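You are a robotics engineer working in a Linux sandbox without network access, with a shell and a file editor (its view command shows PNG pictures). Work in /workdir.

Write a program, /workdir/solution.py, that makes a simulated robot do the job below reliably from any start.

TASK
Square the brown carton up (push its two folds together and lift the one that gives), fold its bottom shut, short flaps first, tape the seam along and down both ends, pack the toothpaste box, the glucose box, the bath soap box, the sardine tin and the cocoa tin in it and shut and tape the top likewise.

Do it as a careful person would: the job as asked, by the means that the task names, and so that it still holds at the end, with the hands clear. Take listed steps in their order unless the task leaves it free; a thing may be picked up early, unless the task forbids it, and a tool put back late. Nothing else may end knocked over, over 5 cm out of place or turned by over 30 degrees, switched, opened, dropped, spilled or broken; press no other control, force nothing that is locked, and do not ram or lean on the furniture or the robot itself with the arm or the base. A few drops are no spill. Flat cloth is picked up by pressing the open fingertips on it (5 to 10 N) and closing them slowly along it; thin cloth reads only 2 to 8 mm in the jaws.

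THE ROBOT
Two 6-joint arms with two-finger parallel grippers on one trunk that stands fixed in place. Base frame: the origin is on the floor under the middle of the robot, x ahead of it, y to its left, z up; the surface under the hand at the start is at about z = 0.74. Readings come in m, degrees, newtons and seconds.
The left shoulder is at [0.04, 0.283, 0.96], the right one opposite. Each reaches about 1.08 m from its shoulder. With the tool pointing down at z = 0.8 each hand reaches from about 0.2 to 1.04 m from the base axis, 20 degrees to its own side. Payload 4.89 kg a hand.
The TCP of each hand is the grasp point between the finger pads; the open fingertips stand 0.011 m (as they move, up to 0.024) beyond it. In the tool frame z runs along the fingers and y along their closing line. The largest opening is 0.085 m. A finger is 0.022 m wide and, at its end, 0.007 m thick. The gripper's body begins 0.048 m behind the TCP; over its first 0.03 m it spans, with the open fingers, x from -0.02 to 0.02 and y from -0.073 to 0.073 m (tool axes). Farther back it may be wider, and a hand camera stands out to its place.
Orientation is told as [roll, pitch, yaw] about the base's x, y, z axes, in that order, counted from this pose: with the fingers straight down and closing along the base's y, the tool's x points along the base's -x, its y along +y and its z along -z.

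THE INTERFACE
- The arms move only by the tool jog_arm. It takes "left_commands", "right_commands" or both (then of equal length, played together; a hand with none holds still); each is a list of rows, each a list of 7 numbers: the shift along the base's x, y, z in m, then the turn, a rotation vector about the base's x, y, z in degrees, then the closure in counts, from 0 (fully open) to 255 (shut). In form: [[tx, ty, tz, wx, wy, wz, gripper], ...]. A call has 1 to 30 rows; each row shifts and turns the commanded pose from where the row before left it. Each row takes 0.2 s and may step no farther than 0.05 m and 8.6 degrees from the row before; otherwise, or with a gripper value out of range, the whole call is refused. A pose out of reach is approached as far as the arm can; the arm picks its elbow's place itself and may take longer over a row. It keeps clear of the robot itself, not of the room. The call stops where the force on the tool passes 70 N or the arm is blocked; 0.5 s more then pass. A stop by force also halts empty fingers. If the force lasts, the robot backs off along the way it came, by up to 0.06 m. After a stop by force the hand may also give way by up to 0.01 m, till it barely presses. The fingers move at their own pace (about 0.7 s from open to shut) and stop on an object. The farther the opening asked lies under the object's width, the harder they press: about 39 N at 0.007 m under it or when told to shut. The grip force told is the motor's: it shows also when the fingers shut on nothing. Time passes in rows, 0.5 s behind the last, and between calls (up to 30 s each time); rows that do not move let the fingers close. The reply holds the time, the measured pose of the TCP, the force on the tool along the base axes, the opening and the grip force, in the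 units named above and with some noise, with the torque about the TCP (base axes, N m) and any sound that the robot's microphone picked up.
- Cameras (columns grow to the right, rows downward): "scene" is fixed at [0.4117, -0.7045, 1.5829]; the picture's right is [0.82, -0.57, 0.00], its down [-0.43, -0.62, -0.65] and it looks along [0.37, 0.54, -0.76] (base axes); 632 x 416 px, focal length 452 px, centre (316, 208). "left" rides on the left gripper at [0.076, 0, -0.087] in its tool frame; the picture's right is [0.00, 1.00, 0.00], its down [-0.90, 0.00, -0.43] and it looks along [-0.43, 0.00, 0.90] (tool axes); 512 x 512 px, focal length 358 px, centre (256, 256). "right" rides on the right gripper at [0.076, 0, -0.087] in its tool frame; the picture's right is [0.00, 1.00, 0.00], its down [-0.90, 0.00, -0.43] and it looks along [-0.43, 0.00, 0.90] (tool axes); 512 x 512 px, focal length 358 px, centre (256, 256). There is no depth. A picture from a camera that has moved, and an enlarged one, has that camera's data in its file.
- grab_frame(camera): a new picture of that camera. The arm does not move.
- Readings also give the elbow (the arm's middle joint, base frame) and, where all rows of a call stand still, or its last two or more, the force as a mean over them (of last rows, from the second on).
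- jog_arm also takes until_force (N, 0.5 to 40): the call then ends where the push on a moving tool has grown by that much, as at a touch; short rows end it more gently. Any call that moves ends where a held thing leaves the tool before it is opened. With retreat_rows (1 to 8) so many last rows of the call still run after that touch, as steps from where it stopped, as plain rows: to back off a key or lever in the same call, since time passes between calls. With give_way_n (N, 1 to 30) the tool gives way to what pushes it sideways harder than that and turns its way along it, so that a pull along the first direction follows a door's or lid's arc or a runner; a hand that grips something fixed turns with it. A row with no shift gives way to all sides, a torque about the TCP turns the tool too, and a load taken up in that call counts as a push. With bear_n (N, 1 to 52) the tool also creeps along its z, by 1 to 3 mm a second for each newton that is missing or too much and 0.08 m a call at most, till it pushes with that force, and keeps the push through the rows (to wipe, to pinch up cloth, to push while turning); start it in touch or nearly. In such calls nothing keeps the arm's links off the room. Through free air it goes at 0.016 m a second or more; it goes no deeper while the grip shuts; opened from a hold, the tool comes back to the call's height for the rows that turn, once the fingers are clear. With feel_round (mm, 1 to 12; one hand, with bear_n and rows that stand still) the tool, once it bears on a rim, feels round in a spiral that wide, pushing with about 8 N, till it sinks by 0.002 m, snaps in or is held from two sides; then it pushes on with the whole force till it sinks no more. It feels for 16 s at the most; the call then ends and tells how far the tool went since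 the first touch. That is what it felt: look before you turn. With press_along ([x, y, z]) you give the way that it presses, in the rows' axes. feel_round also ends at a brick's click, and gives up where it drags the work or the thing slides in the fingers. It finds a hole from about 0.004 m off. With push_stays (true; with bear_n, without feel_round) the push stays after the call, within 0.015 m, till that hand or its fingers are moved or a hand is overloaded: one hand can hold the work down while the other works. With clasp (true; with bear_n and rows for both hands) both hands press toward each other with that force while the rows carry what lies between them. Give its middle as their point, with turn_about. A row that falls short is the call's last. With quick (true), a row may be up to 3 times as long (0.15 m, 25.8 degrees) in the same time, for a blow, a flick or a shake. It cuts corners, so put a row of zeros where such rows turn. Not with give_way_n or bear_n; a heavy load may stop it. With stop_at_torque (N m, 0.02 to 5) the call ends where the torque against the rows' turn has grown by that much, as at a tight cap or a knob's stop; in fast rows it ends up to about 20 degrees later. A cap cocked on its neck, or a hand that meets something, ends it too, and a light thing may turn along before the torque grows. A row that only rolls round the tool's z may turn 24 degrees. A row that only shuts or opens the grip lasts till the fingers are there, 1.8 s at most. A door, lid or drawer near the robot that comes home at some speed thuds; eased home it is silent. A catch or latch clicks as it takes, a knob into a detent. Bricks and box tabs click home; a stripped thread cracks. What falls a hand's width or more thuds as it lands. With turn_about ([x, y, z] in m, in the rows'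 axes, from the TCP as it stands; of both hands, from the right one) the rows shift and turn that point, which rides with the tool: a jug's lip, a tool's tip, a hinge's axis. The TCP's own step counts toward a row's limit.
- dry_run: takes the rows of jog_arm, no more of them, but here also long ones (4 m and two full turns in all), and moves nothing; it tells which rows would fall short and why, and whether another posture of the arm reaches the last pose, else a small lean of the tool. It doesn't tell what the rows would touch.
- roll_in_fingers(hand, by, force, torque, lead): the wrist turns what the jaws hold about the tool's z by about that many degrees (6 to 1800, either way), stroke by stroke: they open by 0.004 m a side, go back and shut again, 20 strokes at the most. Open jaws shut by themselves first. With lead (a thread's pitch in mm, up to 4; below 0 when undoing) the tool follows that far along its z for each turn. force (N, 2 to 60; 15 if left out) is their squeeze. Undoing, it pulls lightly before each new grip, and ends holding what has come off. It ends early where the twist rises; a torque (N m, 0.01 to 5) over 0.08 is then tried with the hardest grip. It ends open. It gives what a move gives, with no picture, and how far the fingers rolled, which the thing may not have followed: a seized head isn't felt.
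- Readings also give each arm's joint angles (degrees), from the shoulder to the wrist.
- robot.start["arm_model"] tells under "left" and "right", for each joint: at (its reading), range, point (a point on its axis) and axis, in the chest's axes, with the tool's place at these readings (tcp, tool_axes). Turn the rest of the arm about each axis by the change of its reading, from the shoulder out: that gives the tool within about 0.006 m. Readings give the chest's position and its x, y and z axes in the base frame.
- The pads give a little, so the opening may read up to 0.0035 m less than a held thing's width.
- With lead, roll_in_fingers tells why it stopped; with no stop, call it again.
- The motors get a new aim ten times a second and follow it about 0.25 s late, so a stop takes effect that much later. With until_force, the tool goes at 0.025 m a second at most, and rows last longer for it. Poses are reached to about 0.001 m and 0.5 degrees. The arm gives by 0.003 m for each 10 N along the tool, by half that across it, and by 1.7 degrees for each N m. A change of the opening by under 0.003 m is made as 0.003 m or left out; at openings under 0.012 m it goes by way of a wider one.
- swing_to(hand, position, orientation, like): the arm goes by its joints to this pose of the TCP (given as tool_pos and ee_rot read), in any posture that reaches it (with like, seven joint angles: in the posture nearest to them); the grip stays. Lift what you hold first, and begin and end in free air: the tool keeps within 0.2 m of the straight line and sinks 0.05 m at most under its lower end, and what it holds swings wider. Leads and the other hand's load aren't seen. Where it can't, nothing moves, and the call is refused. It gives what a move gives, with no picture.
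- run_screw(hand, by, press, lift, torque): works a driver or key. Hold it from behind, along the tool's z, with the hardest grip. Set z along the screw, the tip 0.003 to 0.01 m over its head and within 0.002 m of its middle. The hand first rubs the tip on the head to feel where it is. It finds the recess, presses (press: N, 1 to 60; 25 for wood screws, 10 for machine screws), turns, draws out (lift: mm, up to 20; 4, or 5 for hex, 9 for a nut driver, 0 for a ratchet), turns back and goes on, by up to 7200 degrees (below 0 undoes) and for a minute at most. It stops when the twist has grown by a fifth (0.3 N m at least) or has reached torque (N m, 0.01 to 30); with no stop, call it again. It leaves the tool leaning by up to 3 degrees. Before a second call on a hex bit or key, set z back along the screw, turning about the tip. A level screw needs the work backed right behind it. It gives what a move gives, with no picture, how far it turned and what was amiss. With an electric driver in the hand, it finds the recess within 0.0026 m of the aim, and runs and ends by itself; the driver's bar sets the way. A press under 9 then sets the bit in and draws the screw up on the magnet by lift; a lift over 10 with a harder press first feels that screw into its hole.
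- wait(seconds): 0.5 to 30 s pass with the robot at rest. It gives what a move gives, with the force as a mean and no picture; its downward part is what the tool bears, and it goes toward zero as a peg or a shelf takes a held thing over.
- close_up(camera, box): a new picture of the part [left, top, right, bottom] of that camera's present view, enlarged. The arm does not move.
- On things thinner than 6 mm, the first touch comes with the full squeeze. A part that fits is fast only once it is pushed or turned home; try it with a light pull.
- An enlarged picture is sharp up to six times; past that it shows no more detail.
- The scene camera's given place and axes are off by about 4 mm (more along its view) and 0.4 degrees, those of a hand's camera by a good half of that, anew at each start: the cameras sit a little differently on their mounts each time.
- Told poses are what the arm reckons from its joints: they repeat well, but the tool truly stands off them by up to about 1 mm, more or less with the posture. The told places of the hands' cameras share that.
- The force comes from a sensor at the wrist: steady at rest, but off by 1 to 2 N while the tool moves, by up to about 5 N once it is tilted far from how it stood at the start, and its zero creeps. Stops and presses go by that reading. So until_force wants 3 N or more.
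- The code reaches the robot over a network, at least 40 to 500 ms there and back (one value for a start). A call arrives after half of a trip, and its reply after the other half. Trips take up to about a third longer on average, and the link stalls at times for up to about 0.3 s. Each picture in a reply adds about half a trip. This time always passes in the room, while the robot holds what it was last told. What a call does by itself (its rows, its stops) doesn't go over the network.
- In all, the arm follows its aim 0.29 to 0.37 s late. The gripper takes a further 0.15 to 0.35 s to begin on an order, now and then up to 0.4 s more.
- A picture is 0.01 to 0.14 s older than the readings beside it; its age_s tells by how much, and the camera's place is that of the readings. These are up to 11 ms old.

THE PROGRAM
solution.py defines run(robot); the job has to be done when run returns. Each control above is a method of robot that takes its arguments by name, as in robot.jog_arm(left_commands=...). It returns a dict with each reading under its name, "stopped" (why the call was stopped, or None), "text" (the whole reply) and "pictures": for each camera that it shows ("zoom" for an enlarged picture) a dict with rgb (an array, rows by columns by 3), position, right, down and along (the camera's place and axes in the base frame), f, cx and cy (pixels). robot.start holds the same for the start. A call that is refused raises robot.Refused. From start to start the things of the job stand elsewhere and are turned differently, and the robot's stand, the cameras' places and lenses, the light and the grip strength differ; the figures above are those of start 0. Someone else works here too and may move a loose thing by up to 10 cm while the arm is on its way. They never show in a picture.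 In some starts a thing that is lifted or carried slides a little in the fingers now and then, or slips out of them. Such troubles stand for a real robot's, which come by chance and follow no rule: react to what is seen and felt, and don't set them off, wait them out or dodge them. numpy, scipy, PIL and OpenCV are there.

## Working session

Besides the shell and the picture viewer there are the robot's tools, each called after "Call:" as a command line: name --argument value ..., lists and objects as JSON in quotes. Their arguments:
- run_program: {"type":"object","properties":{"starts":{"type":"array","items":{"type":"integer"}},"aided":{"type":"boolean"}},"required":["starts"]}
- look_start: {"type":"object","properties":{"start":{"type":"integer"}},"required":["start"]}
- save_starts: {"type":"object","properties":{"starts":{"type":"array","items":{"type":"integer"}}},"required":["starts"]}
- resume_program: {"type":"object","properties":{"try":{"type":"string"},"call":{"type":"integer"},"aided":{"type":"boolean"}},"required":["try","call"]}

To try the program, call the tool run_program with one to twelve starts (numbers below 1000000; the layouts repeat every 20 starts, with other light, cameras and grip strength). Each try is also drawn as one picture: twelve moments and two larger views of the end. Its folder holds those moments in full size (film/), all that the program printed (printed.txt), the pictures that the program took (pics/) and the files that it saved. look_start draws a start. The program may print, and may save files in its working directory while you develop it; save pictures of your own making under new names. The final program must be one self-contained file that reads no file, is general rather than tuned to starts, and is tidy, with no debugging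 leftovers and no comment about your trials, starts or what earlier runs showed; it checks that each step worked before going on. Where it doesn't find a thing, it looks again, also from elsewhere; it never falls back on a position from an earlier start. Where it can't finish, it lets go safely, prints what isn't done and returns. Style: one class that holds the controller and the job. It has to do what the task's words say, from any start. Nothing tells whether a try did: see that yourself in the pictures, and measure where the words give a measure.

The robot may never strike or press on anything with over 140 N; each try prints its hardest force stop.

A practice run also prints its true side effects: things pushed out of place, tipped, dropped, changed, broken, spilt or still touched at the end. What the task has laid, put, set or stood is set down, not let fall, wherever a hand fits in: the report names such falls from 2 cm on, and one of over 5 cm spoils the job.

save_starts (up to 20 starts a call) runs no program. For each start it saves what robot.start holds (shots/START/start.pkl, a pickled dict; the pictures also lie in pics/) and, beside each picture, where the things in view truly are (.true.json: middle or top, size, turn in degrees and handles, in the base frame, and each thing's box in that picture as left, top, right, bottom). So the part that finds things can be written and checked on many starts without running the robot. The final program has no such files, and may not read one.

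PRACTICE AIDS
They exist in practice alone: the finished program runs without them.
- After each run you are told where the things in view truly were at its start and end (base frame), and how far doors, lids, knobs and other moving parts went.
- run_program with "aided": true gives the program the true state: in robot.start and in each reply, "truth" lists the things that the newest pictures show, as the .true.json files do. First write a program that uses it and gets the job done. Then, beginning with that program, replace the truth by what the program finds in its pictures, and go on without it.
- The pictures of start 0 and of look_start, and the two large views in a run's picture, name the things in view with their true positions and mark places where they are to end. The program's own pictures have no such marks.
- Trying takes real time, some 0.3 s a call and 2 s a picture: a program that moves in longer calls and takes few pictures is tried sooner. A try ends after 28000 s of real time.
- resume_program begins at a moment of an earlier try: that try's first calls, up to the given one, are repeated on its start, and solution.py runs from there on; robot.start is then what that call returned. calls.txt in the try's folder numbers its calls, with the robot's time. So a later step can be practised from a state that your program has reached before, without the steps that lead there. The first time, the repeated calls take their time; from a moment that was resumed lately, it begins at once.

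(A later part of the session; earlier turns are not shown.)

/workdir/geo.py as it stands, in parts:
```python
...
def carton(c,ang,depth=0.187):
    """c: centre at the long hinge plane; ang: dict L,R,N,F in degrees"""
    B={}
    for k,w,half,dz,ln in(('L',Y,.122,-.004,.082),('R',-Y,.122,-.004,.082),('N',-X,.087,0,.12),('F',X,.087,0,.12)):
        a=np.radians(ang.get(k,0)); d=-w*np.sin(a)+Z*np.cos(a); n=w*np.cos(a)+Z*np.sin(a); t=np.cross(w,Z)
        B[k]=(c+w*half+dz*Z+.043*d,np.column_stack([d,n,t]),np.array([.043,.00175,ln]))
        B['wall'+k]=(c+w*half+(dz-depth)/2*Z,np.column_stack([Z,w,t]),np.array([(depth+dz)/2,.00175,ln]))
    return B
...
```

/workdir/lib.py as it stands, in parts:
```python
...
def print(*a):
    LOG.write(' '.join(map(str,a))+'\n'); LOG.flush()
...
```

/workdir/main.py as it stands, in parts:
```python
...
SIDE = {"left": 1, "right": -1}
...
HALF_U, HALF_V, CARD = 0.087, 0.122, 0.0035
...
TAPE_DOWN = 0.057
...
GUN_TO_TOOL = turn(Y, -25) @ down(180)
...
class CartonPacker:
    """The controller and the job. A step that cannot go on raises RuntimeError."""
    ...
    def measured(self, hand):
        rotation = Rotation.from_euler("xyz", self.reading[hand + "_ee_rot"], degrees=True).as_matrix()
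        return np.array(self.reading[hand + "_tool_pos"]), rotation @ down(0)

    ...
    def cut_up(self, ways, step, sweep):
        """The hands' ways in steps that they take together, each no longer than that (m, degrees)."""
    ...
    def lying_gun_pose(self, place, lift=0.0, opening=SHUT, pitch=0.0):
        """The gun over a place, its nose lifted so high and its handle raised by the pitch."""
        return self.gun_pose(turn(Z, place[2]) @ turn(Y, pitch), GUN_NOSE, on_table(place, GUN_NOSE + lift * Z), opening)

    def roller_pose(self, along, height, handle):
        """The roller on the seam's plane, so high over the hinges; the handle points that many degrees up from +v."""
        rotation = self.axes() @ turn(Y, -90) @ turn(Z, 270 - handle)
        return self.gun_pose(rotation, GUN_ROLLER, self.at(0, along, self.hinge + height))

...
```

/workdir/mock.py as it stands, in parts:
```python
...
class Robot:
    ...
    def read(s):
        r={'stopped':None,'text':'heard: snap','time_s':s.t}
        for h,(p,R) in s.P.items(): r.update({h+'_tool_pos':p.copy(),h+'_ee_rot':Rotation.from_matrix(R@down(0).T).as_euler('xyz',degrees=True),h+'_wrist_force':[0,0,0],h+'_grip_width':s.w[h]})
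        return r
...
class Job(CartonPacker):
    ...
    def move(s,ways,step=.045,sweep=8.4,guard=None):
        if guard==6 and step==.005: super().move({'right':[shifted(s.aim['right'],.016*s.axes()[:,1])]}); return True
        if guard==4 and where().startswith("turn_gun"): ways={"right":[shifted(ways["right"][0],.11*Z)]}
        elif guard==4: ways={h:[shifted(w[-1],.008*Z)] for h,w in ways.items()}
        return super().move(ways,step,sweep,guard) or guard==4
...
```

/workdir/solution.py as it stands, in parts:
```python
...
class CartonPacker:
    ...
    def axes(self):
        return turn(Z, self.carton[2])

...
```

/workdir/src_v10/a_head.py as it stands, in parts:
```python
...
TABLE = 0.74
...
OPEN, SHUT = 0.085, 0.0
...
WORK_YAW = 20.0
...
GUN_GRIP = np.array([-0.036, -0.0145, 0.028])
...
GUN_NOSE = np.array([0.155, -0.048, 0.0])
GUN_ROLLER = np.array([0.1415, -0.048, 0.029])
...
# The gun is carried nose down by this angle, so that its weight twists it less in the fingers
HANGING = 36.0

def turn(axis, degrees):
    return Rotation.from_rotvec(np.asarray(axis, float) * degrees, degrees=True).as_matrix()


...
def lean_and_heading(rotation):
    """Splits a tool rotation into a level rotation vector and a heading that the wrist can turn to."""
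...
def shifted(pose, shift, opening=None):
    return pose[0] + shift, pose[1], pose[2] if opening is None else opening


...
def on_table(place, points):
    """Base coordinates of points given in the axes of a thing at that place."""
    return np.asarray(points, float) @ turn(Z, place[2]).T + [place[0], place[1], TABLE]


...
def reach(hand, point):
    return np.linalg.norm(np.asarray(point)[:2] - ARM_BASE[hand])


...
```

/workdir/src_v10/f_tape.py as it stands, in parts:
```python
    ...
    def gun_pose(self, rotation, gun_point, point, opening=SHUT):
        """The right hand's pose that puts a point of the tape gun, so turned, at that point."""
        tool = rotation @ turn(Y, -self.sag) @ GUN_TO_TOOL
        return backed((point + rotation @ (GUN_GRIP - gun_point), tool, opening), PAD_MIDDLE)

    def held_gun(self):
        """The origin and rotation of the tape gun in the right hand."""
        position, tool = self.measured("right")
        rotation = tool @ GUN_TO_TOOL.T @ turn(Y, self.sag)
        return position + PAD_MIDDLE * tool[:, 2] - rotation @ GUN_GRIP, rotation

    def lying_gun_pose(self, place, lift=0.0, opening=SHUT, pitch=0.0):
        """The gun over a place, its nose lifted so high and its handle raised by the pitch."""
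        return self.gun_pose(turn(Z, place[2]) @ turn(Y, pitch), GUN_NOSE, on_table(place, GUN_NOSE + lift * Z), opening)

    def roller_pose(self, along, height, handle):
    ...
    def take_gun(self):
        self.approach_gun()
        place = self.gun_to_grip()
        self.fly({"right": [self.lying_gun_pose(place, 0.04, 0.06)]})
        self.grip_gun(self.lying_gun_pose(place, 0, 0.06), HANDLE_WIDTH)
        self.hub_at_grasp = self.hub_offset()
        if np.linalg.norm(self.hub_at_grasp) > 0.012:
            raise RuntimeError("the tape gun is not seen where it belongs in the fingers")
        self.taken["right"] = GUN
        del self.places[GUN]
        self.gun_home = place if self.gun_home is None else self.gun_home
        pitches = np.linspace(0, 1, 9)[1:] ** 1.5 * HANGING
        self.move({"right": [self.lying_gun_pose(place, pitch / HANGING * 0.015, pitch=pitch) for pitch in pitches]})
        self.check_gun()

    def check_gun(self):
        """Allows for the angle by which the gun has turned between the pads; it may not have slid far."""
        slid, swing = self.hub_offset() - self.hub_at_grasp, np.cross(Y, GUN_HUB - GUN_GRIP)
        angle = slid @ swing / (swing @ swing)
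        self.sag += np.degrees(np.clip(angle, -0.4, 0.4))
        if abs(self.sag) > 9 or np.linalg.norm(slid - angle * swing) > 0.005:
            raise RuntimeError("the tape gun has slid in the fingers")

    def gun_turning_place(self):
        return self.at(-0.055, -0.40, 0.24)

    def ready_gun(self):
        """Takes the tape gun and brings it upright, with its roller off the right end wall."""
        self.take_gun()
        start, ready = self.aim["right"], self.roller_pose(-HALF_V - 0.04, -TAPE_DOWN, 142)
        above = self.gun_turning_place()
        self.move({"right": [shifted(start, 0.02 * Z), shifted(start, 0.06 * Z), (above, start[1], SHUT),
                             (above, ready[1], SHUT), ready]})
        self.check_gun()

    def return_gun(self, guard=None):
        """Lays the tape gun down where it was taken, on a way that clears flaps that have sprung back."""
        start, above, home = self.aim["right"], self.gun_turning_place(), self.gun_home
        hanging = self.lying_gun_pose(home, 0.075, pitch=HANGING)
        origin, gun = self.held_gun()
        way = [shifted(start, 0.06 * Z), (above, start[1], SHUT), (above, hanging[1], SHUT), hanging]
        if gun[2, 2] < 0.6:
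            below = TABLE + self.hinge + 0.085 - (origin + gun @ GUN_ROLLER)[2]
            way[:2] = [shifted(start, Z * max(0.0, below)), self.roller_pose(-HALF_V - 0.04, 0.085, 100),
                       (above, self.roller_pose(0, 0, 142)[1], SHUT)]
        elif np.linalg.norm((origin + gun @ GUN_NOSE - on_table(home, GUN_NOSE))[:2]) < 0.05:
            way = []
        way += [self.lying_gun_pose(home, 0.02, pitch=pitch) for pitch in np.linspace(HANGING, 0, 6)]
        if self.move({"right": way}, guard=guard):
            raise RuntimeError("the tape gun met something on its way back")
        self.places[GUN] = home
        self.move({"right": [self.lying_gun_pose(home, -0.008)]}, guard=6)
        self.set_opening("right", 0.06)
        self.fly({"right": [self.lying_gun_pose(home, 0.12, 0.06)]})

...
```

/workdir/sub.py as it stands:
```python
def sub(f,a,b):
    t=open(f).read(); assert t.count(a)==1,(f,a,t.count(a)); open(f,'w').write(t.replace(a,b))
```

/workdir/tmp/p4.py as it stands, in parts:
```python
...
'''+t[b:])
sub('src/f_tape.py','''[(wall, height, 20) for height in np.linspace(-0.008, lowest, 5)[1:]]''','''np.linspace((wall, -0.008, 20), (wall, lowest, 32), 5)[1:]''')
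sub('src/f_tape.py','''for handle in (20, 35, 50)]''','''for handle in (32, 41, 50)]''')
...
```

View /workdir/tmp/m.png

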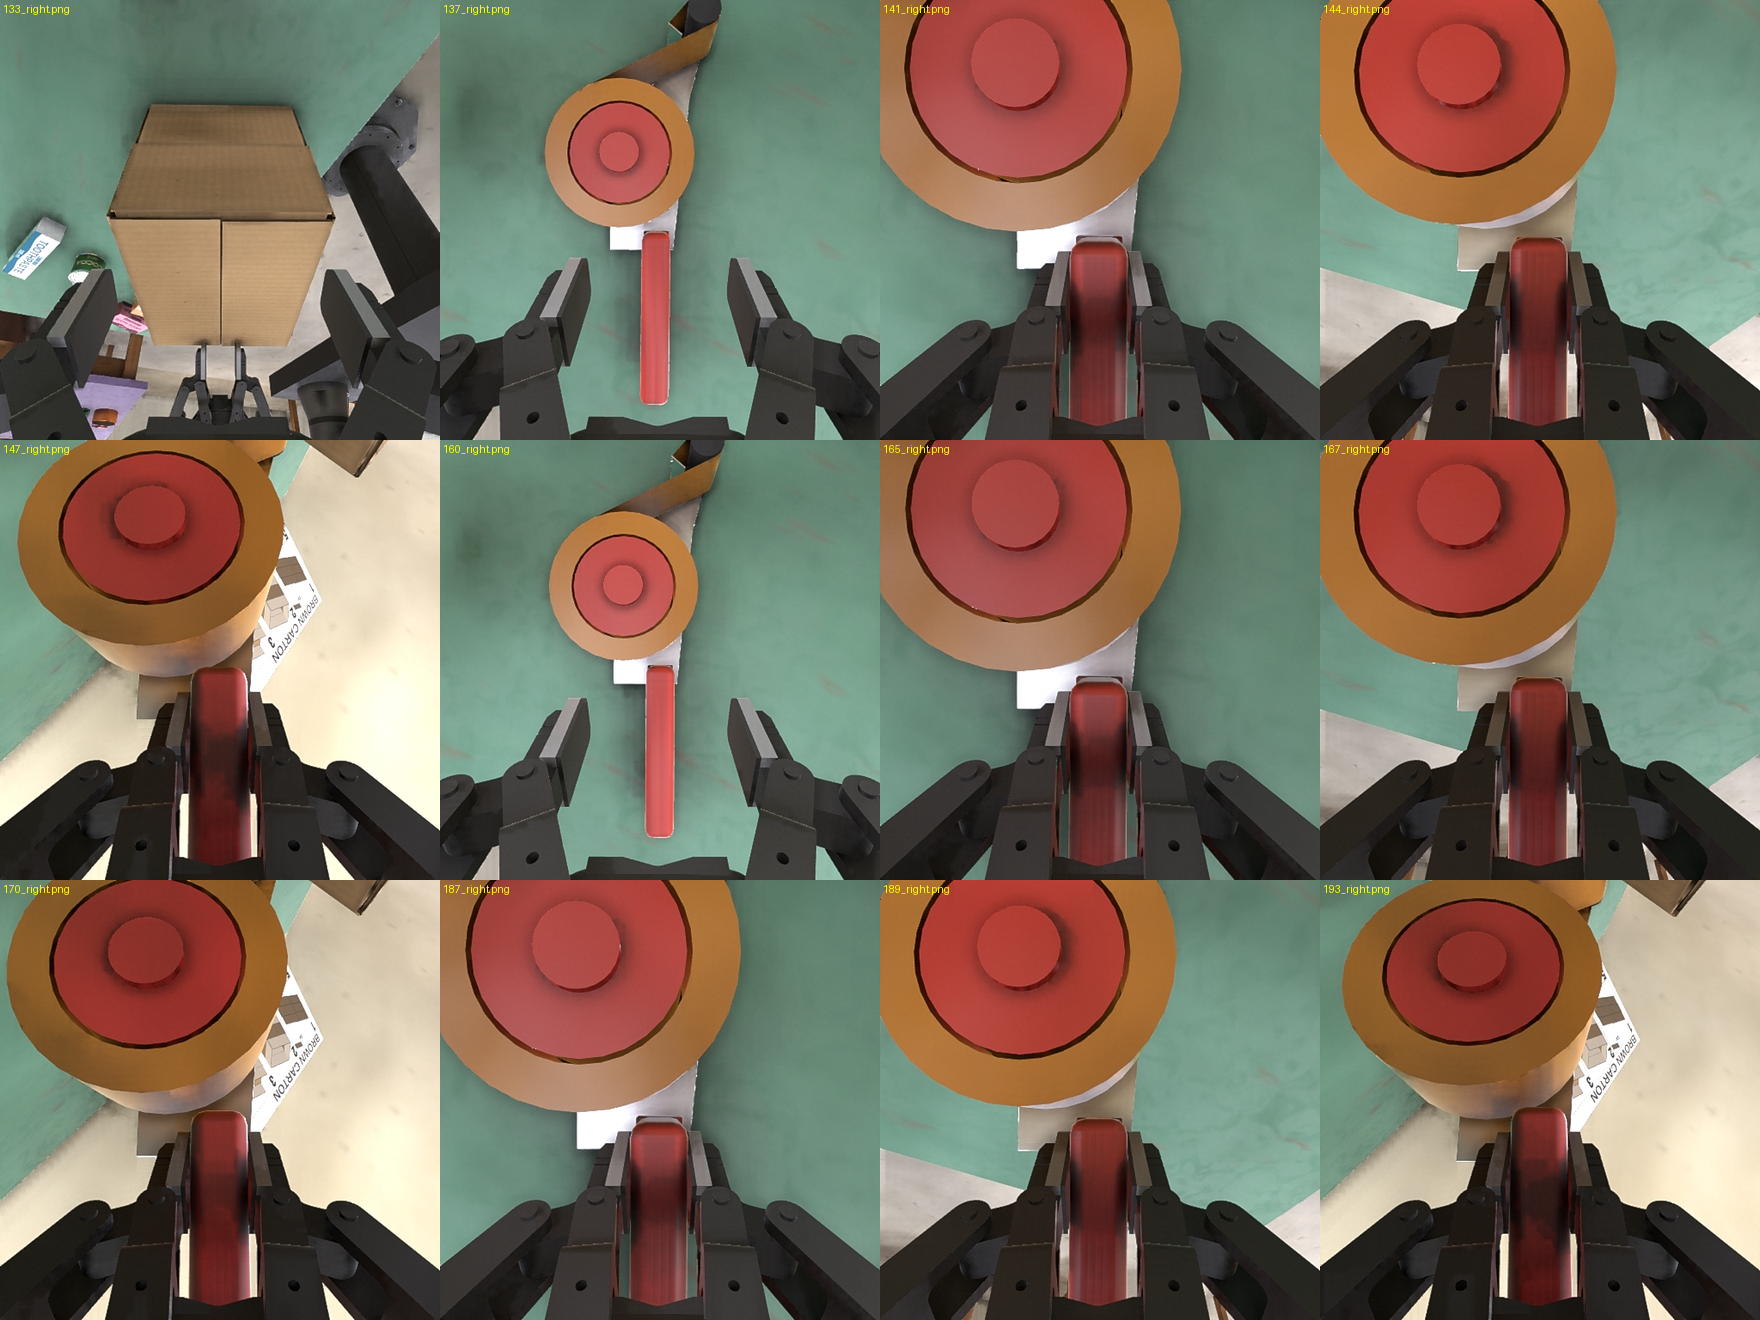

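```bash
cd /workdir; cat > tmp/sag.py <<'E'
import glob,re,numpy as np
rows=[]
for f in sorted(glob.glob('runs/0[2-5]*_start*/log.txt')):
    if int(f[5:8])<27: continue
    L=open(f).read().split('\n'); g=[int(m[1]) for l in L if (m:=re.search(r'M[\d.]+ g(\d+)',l)) and 'take_gun' in l]
    z=[float(m[1].split()[2]) for i,l in enumerate(L) if (m:=re.search(r'hub \[(.*)\] sag',l)) and 'ready_gun' in L[i-1]]
    s=[float(m[2]) for i,l in enumerate(L) if (m:=re.search(r'hub \[(.*)\] sag (.*)',l)) and 'ready_gun' in L[i-1]]
    if g: rows.append((np.median(g),f[5:-8],s,z))
rows.sort()
print(len(rows), np.percentile([r[0] for r in rows],[0,5,25,50,75,100]))
for r in rows[:22]: print(*r)
E
python3 tmp/sag.py; cat > tmp/gz.py <<'E'
import sys; sys.path.insert(0,'.')
from main import *
class R: start={h+k:v for h in SIDE for k,v in (('_ee_rot',[0,0,0]),('_tool_pos',[.5,0,1]))}
j=CartonPacker(R()); j.carton=np.array([.6,-.2,20.]); j.hinge=.187
for yaw in (0,26):
    s=j.lying_gun_pose(np.array([.73,-.55,yaw]),.015,pitch=36); j.aim['right']=s
    r=j.roller_pose(-HALF_V-.04,-TAPE_DOWN,142)
    for p in j.cut_up({'right':[(s[0],r[1],0)]},.045,8.4)['right'][::2]:
        G=p[1]@GUN_TO_TOOL.T; print(yaw,'gz %.2f'%G[2,2],Rotation.from_matrix(G).as_euler('ZYX',degrees=True).round(0),p[1][:,2].round(2))
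E
python3 tmp/gz.py; cat mock.py | head -120; sed -n 120,215p src/a_head.py
```

```text
101 [20.  21.5 26.  34.  40.  45. ]
20.0 045_start100 [3.7] [-5.2]
20.0 047_start100 [3.0, 4.5, 2.5] [-18.0, -4.8, -5.5]
20.5 047_start112 [0.3, 0.3] [0.5, 1.7]
21.0 036_start70 [0.4, -0.1] [2.7, 2.4]
21.0 045_start108 [-0.0, -0.0] [2.2, 1.4]
21.5 029_start52 [-0.9, -0.7] [-1.8, -1.9]
21.5 051_start222 [0.0, -0.3] [-5.4, -5.6]
22.5 040_start73 [-1.0, 5.1] [0.3, -0.4]
22.5 040_start79 [-1.7, -0.9] [1.5, 2.5]
23.0 028_start50 [-0.7, -0.3] [-1.6, 6.4]
23.0 036_start73 [-0.5] [0.3]
23.0 040_start87 [0.3] [1.5]
23.0 042_start92 [-1.3, -1.0] [-2.7, -1.7]
23.0 047_start118 [0.3, -0.2] [0.9, 0.4]
23.5 027_start48 [-0.1, 0.3] [-0.1, 1.0]
23.5 047_start119 [-1.2, -0.3] [-1.0, 0.7]
24.0 043_start97 [] []
24.0 045_start103 [0.0, -0.0] [3.8, 4.3]
24.5 040_start85 [-0.2, -0.4] [-1.1, -1.2]
24.5 045_start107 [0.1, -0.7] [0.4, -0.1]
25.0 029_start57 [0.0, 0.1, 0.3, 0.7] [5.5, 5.4, 6.4, 5.8]
25.0 036_start61 [-1.2, -1.7] [-4.1, -6.1]
0 gz 0.83 [ 7. 34.  3.] [-0.15  0.03 -0.99]
0 gz 0.88 [19. 27.  7.] [-0.07  0.08 -0.99]
0 gz 0.93 [30. 21.  7.] [ 0.01  0.14 -0.99]
0 gz 0.97 [41. 14.  6.] [ 0.09  0.2  -0.98]
0 gz 0.99 [50.  8.  2.] [ 0.16  0.25 -0.95]
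0 gz 1.00 [60.  3. -3.] [ 0.24  0.3  -0.92]
0 gz 0.98 [ 69.  -1. -11.] [ 0.31  0.35 -0.88]
0 gz 0.94 [ 79.  -3. -19.] [ 0.38  0.4  -0.83]
0 gz 0.88 [ 88.  -3. -28.] [ 0.45  0.44 -0.78]
0 gz 0.79 [ 96.  -0. -38.] [ 0.51  0.48 -0.71]
0 gz 0.68 [103.   4. -47.] [ 0.56  0.52 -0.64]
0 gz 0.54 [108.  10. -56.] [ 0.61  0.55 -0.57]
0 gz 0.40 [112.  17. -65.] [ 0.66  0.58 -0.48]
0 gz 0.24 [113.  25. -75.] [ 0.69  0.6  -0.4 ]
0 gz 0.08 [112.  34. -85.] [ 0.73  0.62 -0.31]
26 gz 0.84 [32. 33.  2.] [-0.13 -0.05 -0.99]
26 gz 0.90 [43. 26.  3.] [-0.04  0.02 -1.  ]
26 gz 0.94 [52. 19.  1.] [ 0.04  0.09 -1.  ]
26 gz 0.97 [61. 14. -3.] [ 0.13  0.16 -0.98]
26 gz 0.98 [70.  9. -8.] [ 0.21  0.22 -0.95]
26 gz 0.96 [ 79.   5. -15.] [ 0.3   0.29 -0.91]
26 gz 0.92 [ 87.   4. -23.] [ 0.37  0.35 -0.86]
26 gz 0.85 [ 95.   4. -32.] [ 0.45  0.4  -0.8 ]
26 gz 0.75 [102.   7. -41.] [ 0.51  0.45 -0.73]
26 gz 0.63 [108.  11. -50.] [ 0.57  0.5  -0.65]
26 gz 0.49 [111.  17. -60.] [ 0.63  0.54 -0.56]
26 gz 0.33 [113.  23. -69.] [ 0.67  0.58 -0.47]
26 gz 0.17 [113.  31. -79.] [ 0.71  0.6  -0.37]
26 gz 0.00 [110.  38. -90.] [ 0.74  0.62 -0.26]
import sys,pickle,collections,numpy as np
import ik as K
import main as M
from main import *
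from scipy.spatial import cKDTree
np.set_printoptions(precision=3, suppress=True, linewidth=200)
S=pickle.load(open('tmp/survey.pkl','rb'))
def where():
    f=sys._getframe(2)
    while f.f_code.co_name in('move','fly','follow','<dictcomp>','<listcomp>','set_opening','travel','hover','jog_arm','press','roll'): f=f.f_back
    return f'{f.f_code.co_name}:{f.f_lineno}'
def sdf(B,c,A,h): q=np.abs((B[:,:3]-c)@A)-h; return np.linalg.norm(np.maximum(q,0),axis=1)+np.minimum(q.max(1),0)-B[:,3]
def part(b,p,R): return '[%.2f,%.2f,%.2f r%.2f]'%(*((b[:3]-p)@R),b[3])
class Robot:
    Refused=KeyError
    def __init__(s,L):
        s.P={'left':(np.array([.58,.2,1.03]),down(0)),'right':(np.array([.52,-.21,1.07]),down(0))}; s.w={'left':OPEN,'right':OPEN}; s.t=0; s.L=L
        s.start=s.read(); s.bad={}; s.j6={'left':0,'right':0}; s.calls=0; s.B={}
        F=L['fixed']; s.leaf=None
        if 'carton leaflet' in L['T']: s.leaf=L['T']['carton leaflet']+[0,0,90]
        else:
            G=F[(F[:,0]<F[:,0].min()+.03)] if len(F) else None; F=F[(F[:,1]>-.7)&(F[:,1]<.2)&(F[:,0]>L['near']+.38)]; G=F[F[:,0]<F[:,0].min()+.025]; s.leaf=np.array([F[:,0].min()+.0965,(G[:,1].min()+G[:,1].max())/2,0])
        s.leafpts=on_table(s.leaf,[(u,v,z) for z in np.linspace(0,.265,22) for u in(-.0965+z*.55,.0965-z*.1) for v in np.linspace(-.21,.21,30)]+[(u,v,z) for z in np.linspace(0,.25,15) for u in np.linspace(-.0965+z*.55,.0965,8) for v in(-.21,.21)]); s.leaft=cKDTree(s.leafpts)
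    def read(s):
        r={'stopped':None,'text':'heard: snap','time_s':s.t}
        for h,(p,R) in s.P.items(): r.update({h+'_tool_pos':p.copy(),h+'_ee_rot':Rotation.from_matrix(R@down(0).T).as_euler('xyz',degrees=True),h+'_wrist_force':[0,0,0],h+'_grip_width':s.w[h]})
        return r
    def note(s,w,k,v,lim):
        if v<lim: key=(s.job.phase,w,k); s.bad[key]=min(s.bad.get(key,9e9),v)
    def jog_arm(s,left_commands=None,right_commands=None,until_force=None):
        C={h:c for h,c in(('left',left_commands),('right',right_commands)) if c}; w=where(); n=len(next(iter(C.values()))); s.t+=.7+.2*n; s.calls+=1; j=s.job
        assert n<=30
        for i in range(n):
            for h,c in C.items():
                r=np.array(c[i]); assert np.linalg.norm(r[:3])<=.05 and np.linalg.norm(r[3:6])<=8.6,(w,r)
                if until_force: s.t+=max(0,np.linalg.norm(r[:3])/.025-.2)/len(C)
                s.P[h]=(s.P[h][0]+r[:3],turn(r[3:6],1)@s.P[h][1]); s.w[h]=float(np.interp(r[6],[0,140,200,255],[OPEN,.038,.02,0]))
            if i%2 and i<n-1: continue
            for h in SIDE:
                if h not in C and h in s.B: continue
                p,R=s.P[h]; gun=None; held=h=='right' and j.gun_in_hand
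                if held: G=R@(turn(Y,-25)@down(180)).T; gun=(K.GUN-GUN_GRIP)@G.T+p+PAD_MIDDLE*R[:,2]
                q,slack,B=K.whole(SIDE[h],p,R,max(s.w[h],.022 if held else 0),gun); s.B[h]=B
                if h not in C: continue
                H=h[0].upper(); s.note(w,H+' reach',slack*1000,4); s.note(w,H+' j3',164-q[2],3); s.note(w,H+' j4',q[3]+66,5); s.note(w,H+' j5',min(q[4],180-q[4]),14)
                s.j6[h]+=wrap(q[5]-s.j6[h]); s.note(w,H+' j6',175-abs(s.j6[h]),4)
                far=np.linalg.norm(B[:,:3]-p,axis=1)>.062
                if gun is not None and w.startswith(('take_gun','return_gun')): far&=(B[:,2]>.8)|(B[:,3]>0)
                on=far&(B[:,0]+B[:,3]>s.L['near'])
                s.note(w,H+' table'+(part(B[on][(B[on,2]-B[on,3]).argmin()],p,R) if on.any() else ''),(B[on,2]-B[on,3]).min()*1000-740 if on.any() else 99,10)
                near=np.linalg.norm(B[:,:3]-p,axis=1)<.4
                d=sdf(B[near],np.array([.04,0,.78]),np.eye(3),np.array([.10,.5,.05])); s.note(w,H+' beam'+part(B[near][d.argmin()],p,R),d.min()*1000,5)
                s.note(w,H+' leaf',(s.leaft.query(B[:,:3],distance_upper_bound=.1)[0]-B[:,3]).min()*1000,15)
                if j.places and not j.gun_in_hand and not w.startswith(('take_gun','return_gun')):
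                    s.note(w,H+' gun',(cKDTree(on_table(j.places['tape gun'],K.GUN)).query(B[:,:3],distance_upper_bound=.1)[0]-B[:,3]).min()*1000,14)
                for nme in GOODS:
                    if nme in j.places and nme!=j.current:
                        l,ww,hh=GOODS[nme][0]; k=.85 if nme==ROUND else 1; s.note(w,H+' '+nme[:4],sdf(B,on_table(j.places[nme],[0,0,hh/2]),turn(Z,j.places[nme][2]),np.array([l*k,ww*k,hh])/2).min()*1000,7)
                if j.box is not None and not w.startswith(('tip_over','fold_','square_up','pinch')):
                    hu,hv,ht,hollow=j.box; d=sdf(B[far],j.at(0,0,ht/2),j.axes(),np.array([hu,hv,ht/2]))
                    if hollow: d=np.maximum(d,-sdf(B[far],j.at(0,0,ht),j.axes(),np.array([hu-.0035,hv-.0035,ht-.007]))-2*B[far,3])
                    s.note(w,H+' carton'+str(j.current)[:4]+part(B[far][d.argmin()],p,R),d.min()*1000,-8 if held and w.startswith('tape_seam') else 4)
            s.note(w,'arms',K.gap(s.B['left'],s.B['right'])[0]*1000,12) if np.linalg.norm(s.P['left'][0]-s.P['right'][0])<.5 else 0
        return s.read()
    def wait(s,seconds): s.t+=seconds; return s.read()
class Job(CartonPacker):
    phase='start'; current=None; box=None; moved=(); gun_in_hand=None
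    def picture(s,c,**k): s.robot.t+=.3
    def survey(s,lookouts):
        for l in lookouts: s.look_over(SIDE,*l)
        L=s.robot.L; s.carton=L['carton'].copy(); s.places={k:v.copy() for k,v in L['places'].items()}; s.near_edge,s.left_edge,s.fixed=L['near'],L['left'],L['fixed']
    def see_carton(s,v,stages):
        s.stage=state=stages[0]
        s.box=None if state=='flat' else (.137,.124,.177,0) if 'lying' in state else (.089,.124,HEIGHT[state]+.003,'open' in state)
        s.phase=state; return 1
    def sighting(s,n,v,w,base=0): return 1,s.places[n],False
    def hub_offset(s): s.gun_in_hand=True; return np.zeros(3)
    def taped(s,v): return True
    def flaps_shut(s,v): return True
    def succeeds(s,step,*a,hands=None): step(*a); return True
    def press(s,d,force,far,rest=None):
        g=.004+force/3000 if force!=16 and far!=.025 or "left" in d and force!=16 else .001*(force!=16); s.move({h:[shifted(s.aim[h],g*w)] for h,w in d.items()}); s.robot.t+=2; return dict.fromkeys(d,g)
    def roll(s,path,inward,force,rest,depth):
        for st in path: s.move({'right':[shifted(s.roller_pose(*st),.002*inward)]},step=.012)
        return .003
    def pinch_flap(s,h): s.set_opening(h,SHUT); s.creased.add(h)
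    def set_opening(s,h,o):
        super().set_opening(h,o)
        if h=='right' and o>0: s.gun_in_hand=None
    def width(s,h): return .022 if h=='right' else GOODS[s.current][0][1] if s.current else .085
    def take_good(s,n,*a): s.current=n; super().take_good(n,*a)
    def approach_good(s,n,*a): s.current=None; return super().approach_good(n,*a)
    def lifting_place(s,n,h): r=super().lifting_place(n,h); s.lifts=getattr(s,'lifts','')+f' {apart(r,s.places[n])*100:.0f}'; return r
    def lower_good(s,n,p,h,lo,hi): return super().lower_good(n,p,h,lo+(lo>0)*{'bath':.034,'sard':.04}.get(n[:4],0),hi)
    def move_good(s,n,k,g): s.current=n; a=s.places[n]; super().move_good(n,k,g); s.moved+=(f"{n[:4]}{'' if g else '-drag'}{(s.places[n]-a)[:2]}",)
    def slide_flat(s,g): s.moved+=(f'flat{g-s.carton}',); super().slide_flat(g)
    def force(s,h): w=where(); s.k=getattr(s,'k',0)+1; return (SIDE[h]*s.axes()[:,1]*(12 if np.linalg.norm(s.aim['left'][0]-s.aim['right'][0])<.275 else 0)) if w.startswith(('tip_over','<genexpr>')) else np.array([0,0,9. if s.aim['right'][0][2]<.888 else 0])
    def move(s,ways,step=.045,sweep=8.4,guard=None):
        if guard==6 and step==.005: super().move({'right':[shifted(s.aim['right'],.016*s.axes()[:,1])]}); return True
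        if guard==4 and where().startswith("turn_gun"): ways={"right":[shifted(ways["right"][0],.11*Z)]}
        elif guard==4: ways={h:[shifted(w[-1],.008*Z)] for h,w in ways.items()}
        return super().move(ways,step,sweep,guard) or guard==4
def one(k):
    r=Robot(S[k]); j=Job(r); r.job=j
    try: j.run()
    except RuntimeError as e: print(k,'FAIL',e)
    return k,f'{k} t={r.t:.0f} calls={r.calls} edge {j.near_edge:.2f} work {j.work_place[:2]} '+' '.join(j.moved)+' lifts'+getattr(j,'lifts',''),r.bad
if __name__=='__main__':
    from multiprocessing import Pool
    ks=[int(a) for a in sys.argv[1:]] or range(20); allb=collections.defaultdict(list)
    for k,o,bad in Pool(2).imap(one,ks):
        print(o,flush=True)
        for key,v in bad.items(): allb[key].append((round(v),k))
    for key,v in sorted(allb.items(),key=lambda x:(x[0][0],int(x[0][1].split(':')[1]))): v.sort(); print(*key,len(v),' '.join(f'{a}@{k}' for a,k in v[:5]))


def on_table(place, points):
    """Base coordinates of points given in the axes of a thing at that place."""
    return np.asarray(points, float) @ turn(Z, place[2]).T + [place[0], place[1], TABLE]


def rectangle(half_u, half_v, spacing=0.008):
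    u = np.linspace(-half_u, half_u, int(2 * half_u / spacing) + 2)
    v = np.linspace(-half_v, half_v, int(2 * half_v / spacing) + 2)
    return np.array([(a, b, 0.0) for a in u for b in v if abs(a) == half_u or abs(b) == half_v])


def circle(centre, radius, count=24):
    angles = np.linspace(0, 2 * np.pi, count, endpoint=False)
    return np.asarray(centre, float) + radius * np.column_stack([np.cos(angles), np.sin(angles), 0 * angles])


def size_of(name, posture):
    """A good's length, width and height; in posture 1 it lies on its side."""
    length, width, height = GOODS[name][0]
    return (length, height, width) if posture else (length, width, height)


def resting(points, posture):
    """Where points of the tape gun are when it rests in that posture."""
    roll, pitch, height = GUN_POSTURES[posture]
    return (points - GUN_MIDDLE) @ (turn(Y, pitch) @ turn(X, roll)).T + height * Z


def footprint(name, posture):
    """Points round a good or the tape gun, in its own axes."""
    if name == GUN:
        return resting(np.vstack([circle(GUN_HUB, ROLL_RADIUS), circle(GUN_ROLLER, ROLLER_RADIUS, 8),
                                  rectangle(0.07, 0.011) + [-0.085, -0.0145, 0], rectangle(0.03, 0.02) + [0.1, -0.03, 0]]), posture)
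    length, width, _ = size_of(name, posture)
    return circle((0, 0, 0), width / 2) if name == ROUND and not posture else rectangle(length / 2, width / 2)


def room(points, place, half_u, half_v, middle_u=0.0):
    """Least distance from the points to a rectangle at that place; below 0 if one lies in it."""
    if not len(points):
        return 1.0
    cosine, sine = np.cos(np.radians(place[2])), np.sin(np.radians(place[2]))
    x, y = points[:, 0] - place[0], points[:, 1] - place[1]
    u, v = np.abs(cosine * x + sine * y - middle_u) - half_u, np.abs(cosine * y - sine * x) - half_v
    return (np.hypot(np.maximum(u, 0), np.maximum(v, 0)) + np.minimum(np.maximum(u, v), 0)).min()


def reach(hand, point):
    return np.linalg.norm(np.asarray(point)[:2] - ARM_BASE[hand])


def bearing(hand, wrist):
    """The direction in which an arm points when its wrist is over that point."""
    x, y = wrist[:2] - ARM_BASE[hand]
    return np.degrees(np.arctan2(y, x) + SIDE[hand] * np.arcsin(min(1.0, WRIST_ASIDE / np.hypot(x, y))))


def overreach(hand, pose):
    """How far a pose lies beyond the arm's reach; below 0 if it lies within."""
    wrist = backed(pose, TOOL_LENGTH)[0]
    aside = -SIDE[hand] * turn(Z, bearing(hand, wrist)) @ Y
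    link = SIDE[hand] * np.cross(aside, pose[1][:, 2])
    forearm_end = wrist - WRIST_LINK * link / np.linalg.norm(link) - WRIST_ASIDE * aside
    return np.linalg.norm(forearm_end - [*ARM_BASE[hand], SHOULDER_HEIGHT]) - ARM_LENGTH


def within_reach(hand, pose):
    """The pose, drawn toward the shoulder as far as the arm needs."""
    while (excess := overreach(hand, pose)) > 0.0002:
        inward = [*ARM_BASE[hand], SHOULDER_HEIGHT] - backed(pose, TOOL_LENGTH)[0]
        pose = shifted(pose, excess * inward / np.linalg.norm(inward))
    return pose


def apart(first, second, period=180.0):
    """How far two places differ, with a turn counted at 0.1 m from the middle."""
    return np.hypot(*(first[:2] - second[:2])) + 0.1 * abs(np.radians(wrap(first[2] - second[2], period)))
```

```bash
cd /workdir; cat > tmp/ed.py <<'E'
from sub import sub
F='src/f_tape.py'
sub(F,'''        """The gun over a place, its nose lifted so high and its handle raised by the pitch."""
        return self.gun_pose(turn(Z, place[2]) @ turn(Y, pitch), GUN_NOSE, on_table(place, GUN_NOSE + lift * Z), opening)
''','''        """The gun over a place, its nose lifted so high and its handle raised by the pitch; if steep, drawn back into reach."""
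        nose = GUN_NOSE + lift * Z - 0.005 * max(0.0, pitch - 32) * X
        return self.gun_pose(turn(Z, place[2]) @ turn(Y, pitch), GUN_NOSE, on_table(place, nose), opening)
''')
sub(F,'''        pitches = np.linspace(0, 1, 9)[1:] ** 1.5 * HANGING
        self.move({"right": [self.lying_gun_pose(place, pitch / HANGING * 0.015, pitch=pitch) for pitch in pitches]})
''','''        self.move({"right": [self.lying_gun_pose(place, 0.004 * share + 0.011 * share ** 6, pitch=HANGING * share)
                             for share in np.linspace(0, 1, 11)[1:] ** 1.5]})
''')
sub(F,'''    def ready_gun(self):
        """Takes the tape gun and brings it upright, with its roller off the right end wall."""
        self.take_gun()
        start, ready = self.aim["right"], self.roller_pose(-HALF_V - 0.04, -TAPE_DOWN, 142)
        above = self.gun_turning_place()
        self.move({"right": [shifted(start, 0.02 * Z), shifted(start, 0.06 * Z), (above, start[1], SHUT),
                             (above, ready[1], SHUT), ready]})
        self.check_gun()
''','''    def righting_way(self, hanging):
        """Poses that bring the gun from a hanging pose to its turning place and roll it upright, nose down all the while."""
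        above, yaw = self.gun_turning_place(), lean_and_heading(hanging[1])[2] + 180
        angles = np.vstack([np.linspace([yaw, HANGING, 0], [WORK_YAW, HANGING, 0], int(abs(yaw - WORK_YAW) / 15) + 2),
                            np.linspace([WORK_YAW, HANGING, 0], [self.carton[2] + 90, 38, -90], 10)[1:]])
        return [hanging] + [(above, self.gun_pose(rotation, GUN_GRIP, above)[1], SHUT)
                            for rotation in Rotation.from_euler("ZYX", angles, degrees=True).as_matrix()]

    def ready_gun(self):
        """Takes the tape gun and brings it upright, with its roller off the right end wall."""
        self.take_gun()
        start, ready = self.aim["right"], self.roller_pose(-HALF_V - 0.04, -TAPE_DOWN, 142)
        self.move({"right": [shifted(start, 0.02 * Z), *self.righting_way(shifted(start, 0.06 * Z)), ready]})
        self.check_gun()
''')
sub(F,'''        start, above, home = self.aim["right"], self.gun_turning_place(), self.gun_home
        hanging = self.lying_gun_pose(home, 0.075, pitch=HANGING)
        origin, gun = self.held_gun()
        way = [shifted(start, 0.06 * Z), (above, start[1], SHUT), (above, hanging[1], SHUT), hanging]
        if gun[2, 2] < 0.6:
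            below = TABLE + self.hinge + 0.085 - (origin + gun @ GUN_ROLLER)[2]
            way[:2] = [shifted(start, Z * max(0.0, below)), self.roller_pose(-HALF_V - 0.04, 0.085, 100),
                       (above, self.roller_pose(0, 0, 142)[1], SHUT)]
        elif np.linalg.norm((origin + gun @ GUN_NOSE - on_table(home, GUN_NOSE))[:2]) < 0.05:
            way = []
        way += [self.lying_gun_pose(home, 0.02, pitch=pitch) for pitch in np.linspace(HANGING, 0, 6)]
''','''        start, above, home = self.aim["right"], self.gun_turning_place(), self.gun_home
        hanging = self.lying_gun_pose(home, 0.075, pitch=HANGING)
        origin, gun = self.held_gun()
        if gun[:, 2] @ self.axes()[:, 0] < -0.85:
            below = TABLE + self.hinge + 0.085 - (origin + gun @ GUN_ROLLER)[2]
            way = [shifted(start, Z * max(0.0, below)), self.roller_pose(-HALF_V - 0.04, 0.085, 100),
                   *self.righting_way(hanging)[::-1]]
        elif np.linalg.norm(start[0][:2] - hanging[0][:2]) + 0.1 * np.linalg.norm(start[1] - hanging[1]) < 0.08:
            way = []
        else:
            way = [shifted(start, 0.06 * Z), (above, start[1], SHUT), (above, hanging[1], SHUT), hanging]
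        way += [self.lying_gun_pose(home, 0.02, pitch=pitch) for pitch in np.linspace(HANGING, 0, 7)]
''')
sub('src/a_head.py','HANGING = 36.0','HANGING = 48.0')
E
PYTHONPATH=. python3 tmp/ed.py; ./mk.sh; OMP_NUM_THREADS=1 timeout 570 python3 mock.py > tmp/mock_new.txt 2>&1; grep -c "packed and taped" tmp/mock_new.txt; grep "gun\|FAIL\|Giving" tmp/mock_new.txt | cut -c1-150; cp final_v2.py solution.py
```

```text
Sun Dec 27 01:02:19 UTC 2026
20
bottom shut grip_gun:932 R gun 20 8@0 8@1 8@2 8@3 8@4
bottom shut grip_gun:934 R gun 20 2@0 2@1 2@2 2@3 2@4
bottom shut take_gun:993 R reach 1 3@0
bottom shut take_gun:993 R leaf 1 10@1
bottom shut ready_gun:1020 R reach 1 3@0
bottom shut return_gun:1037 R reach 1 3@0
bottom shut return_gun:1040 R leaf 1 13@1
bottom shut return_gun:1041 R leaf 1 13@1
top shut grip_gun:932 R gun 20 8@0 8@1 8@2 8@3 8@4
top shut grip_gun:934 R gun 20 2@0 2@1 2@2 2@3 2@4
top shut take_gun:993 R reach 1 3@0
top shut take_gun:993 R leaf 1 10@1
top shut ready_gun:1020 R reach 1 3@0
top shut return_gun:1037 R reach 1 3@0
top shut return_gun:1040 R leaf 1 13@1
top shut return_gun:1041 R leaf 1 13@1
```

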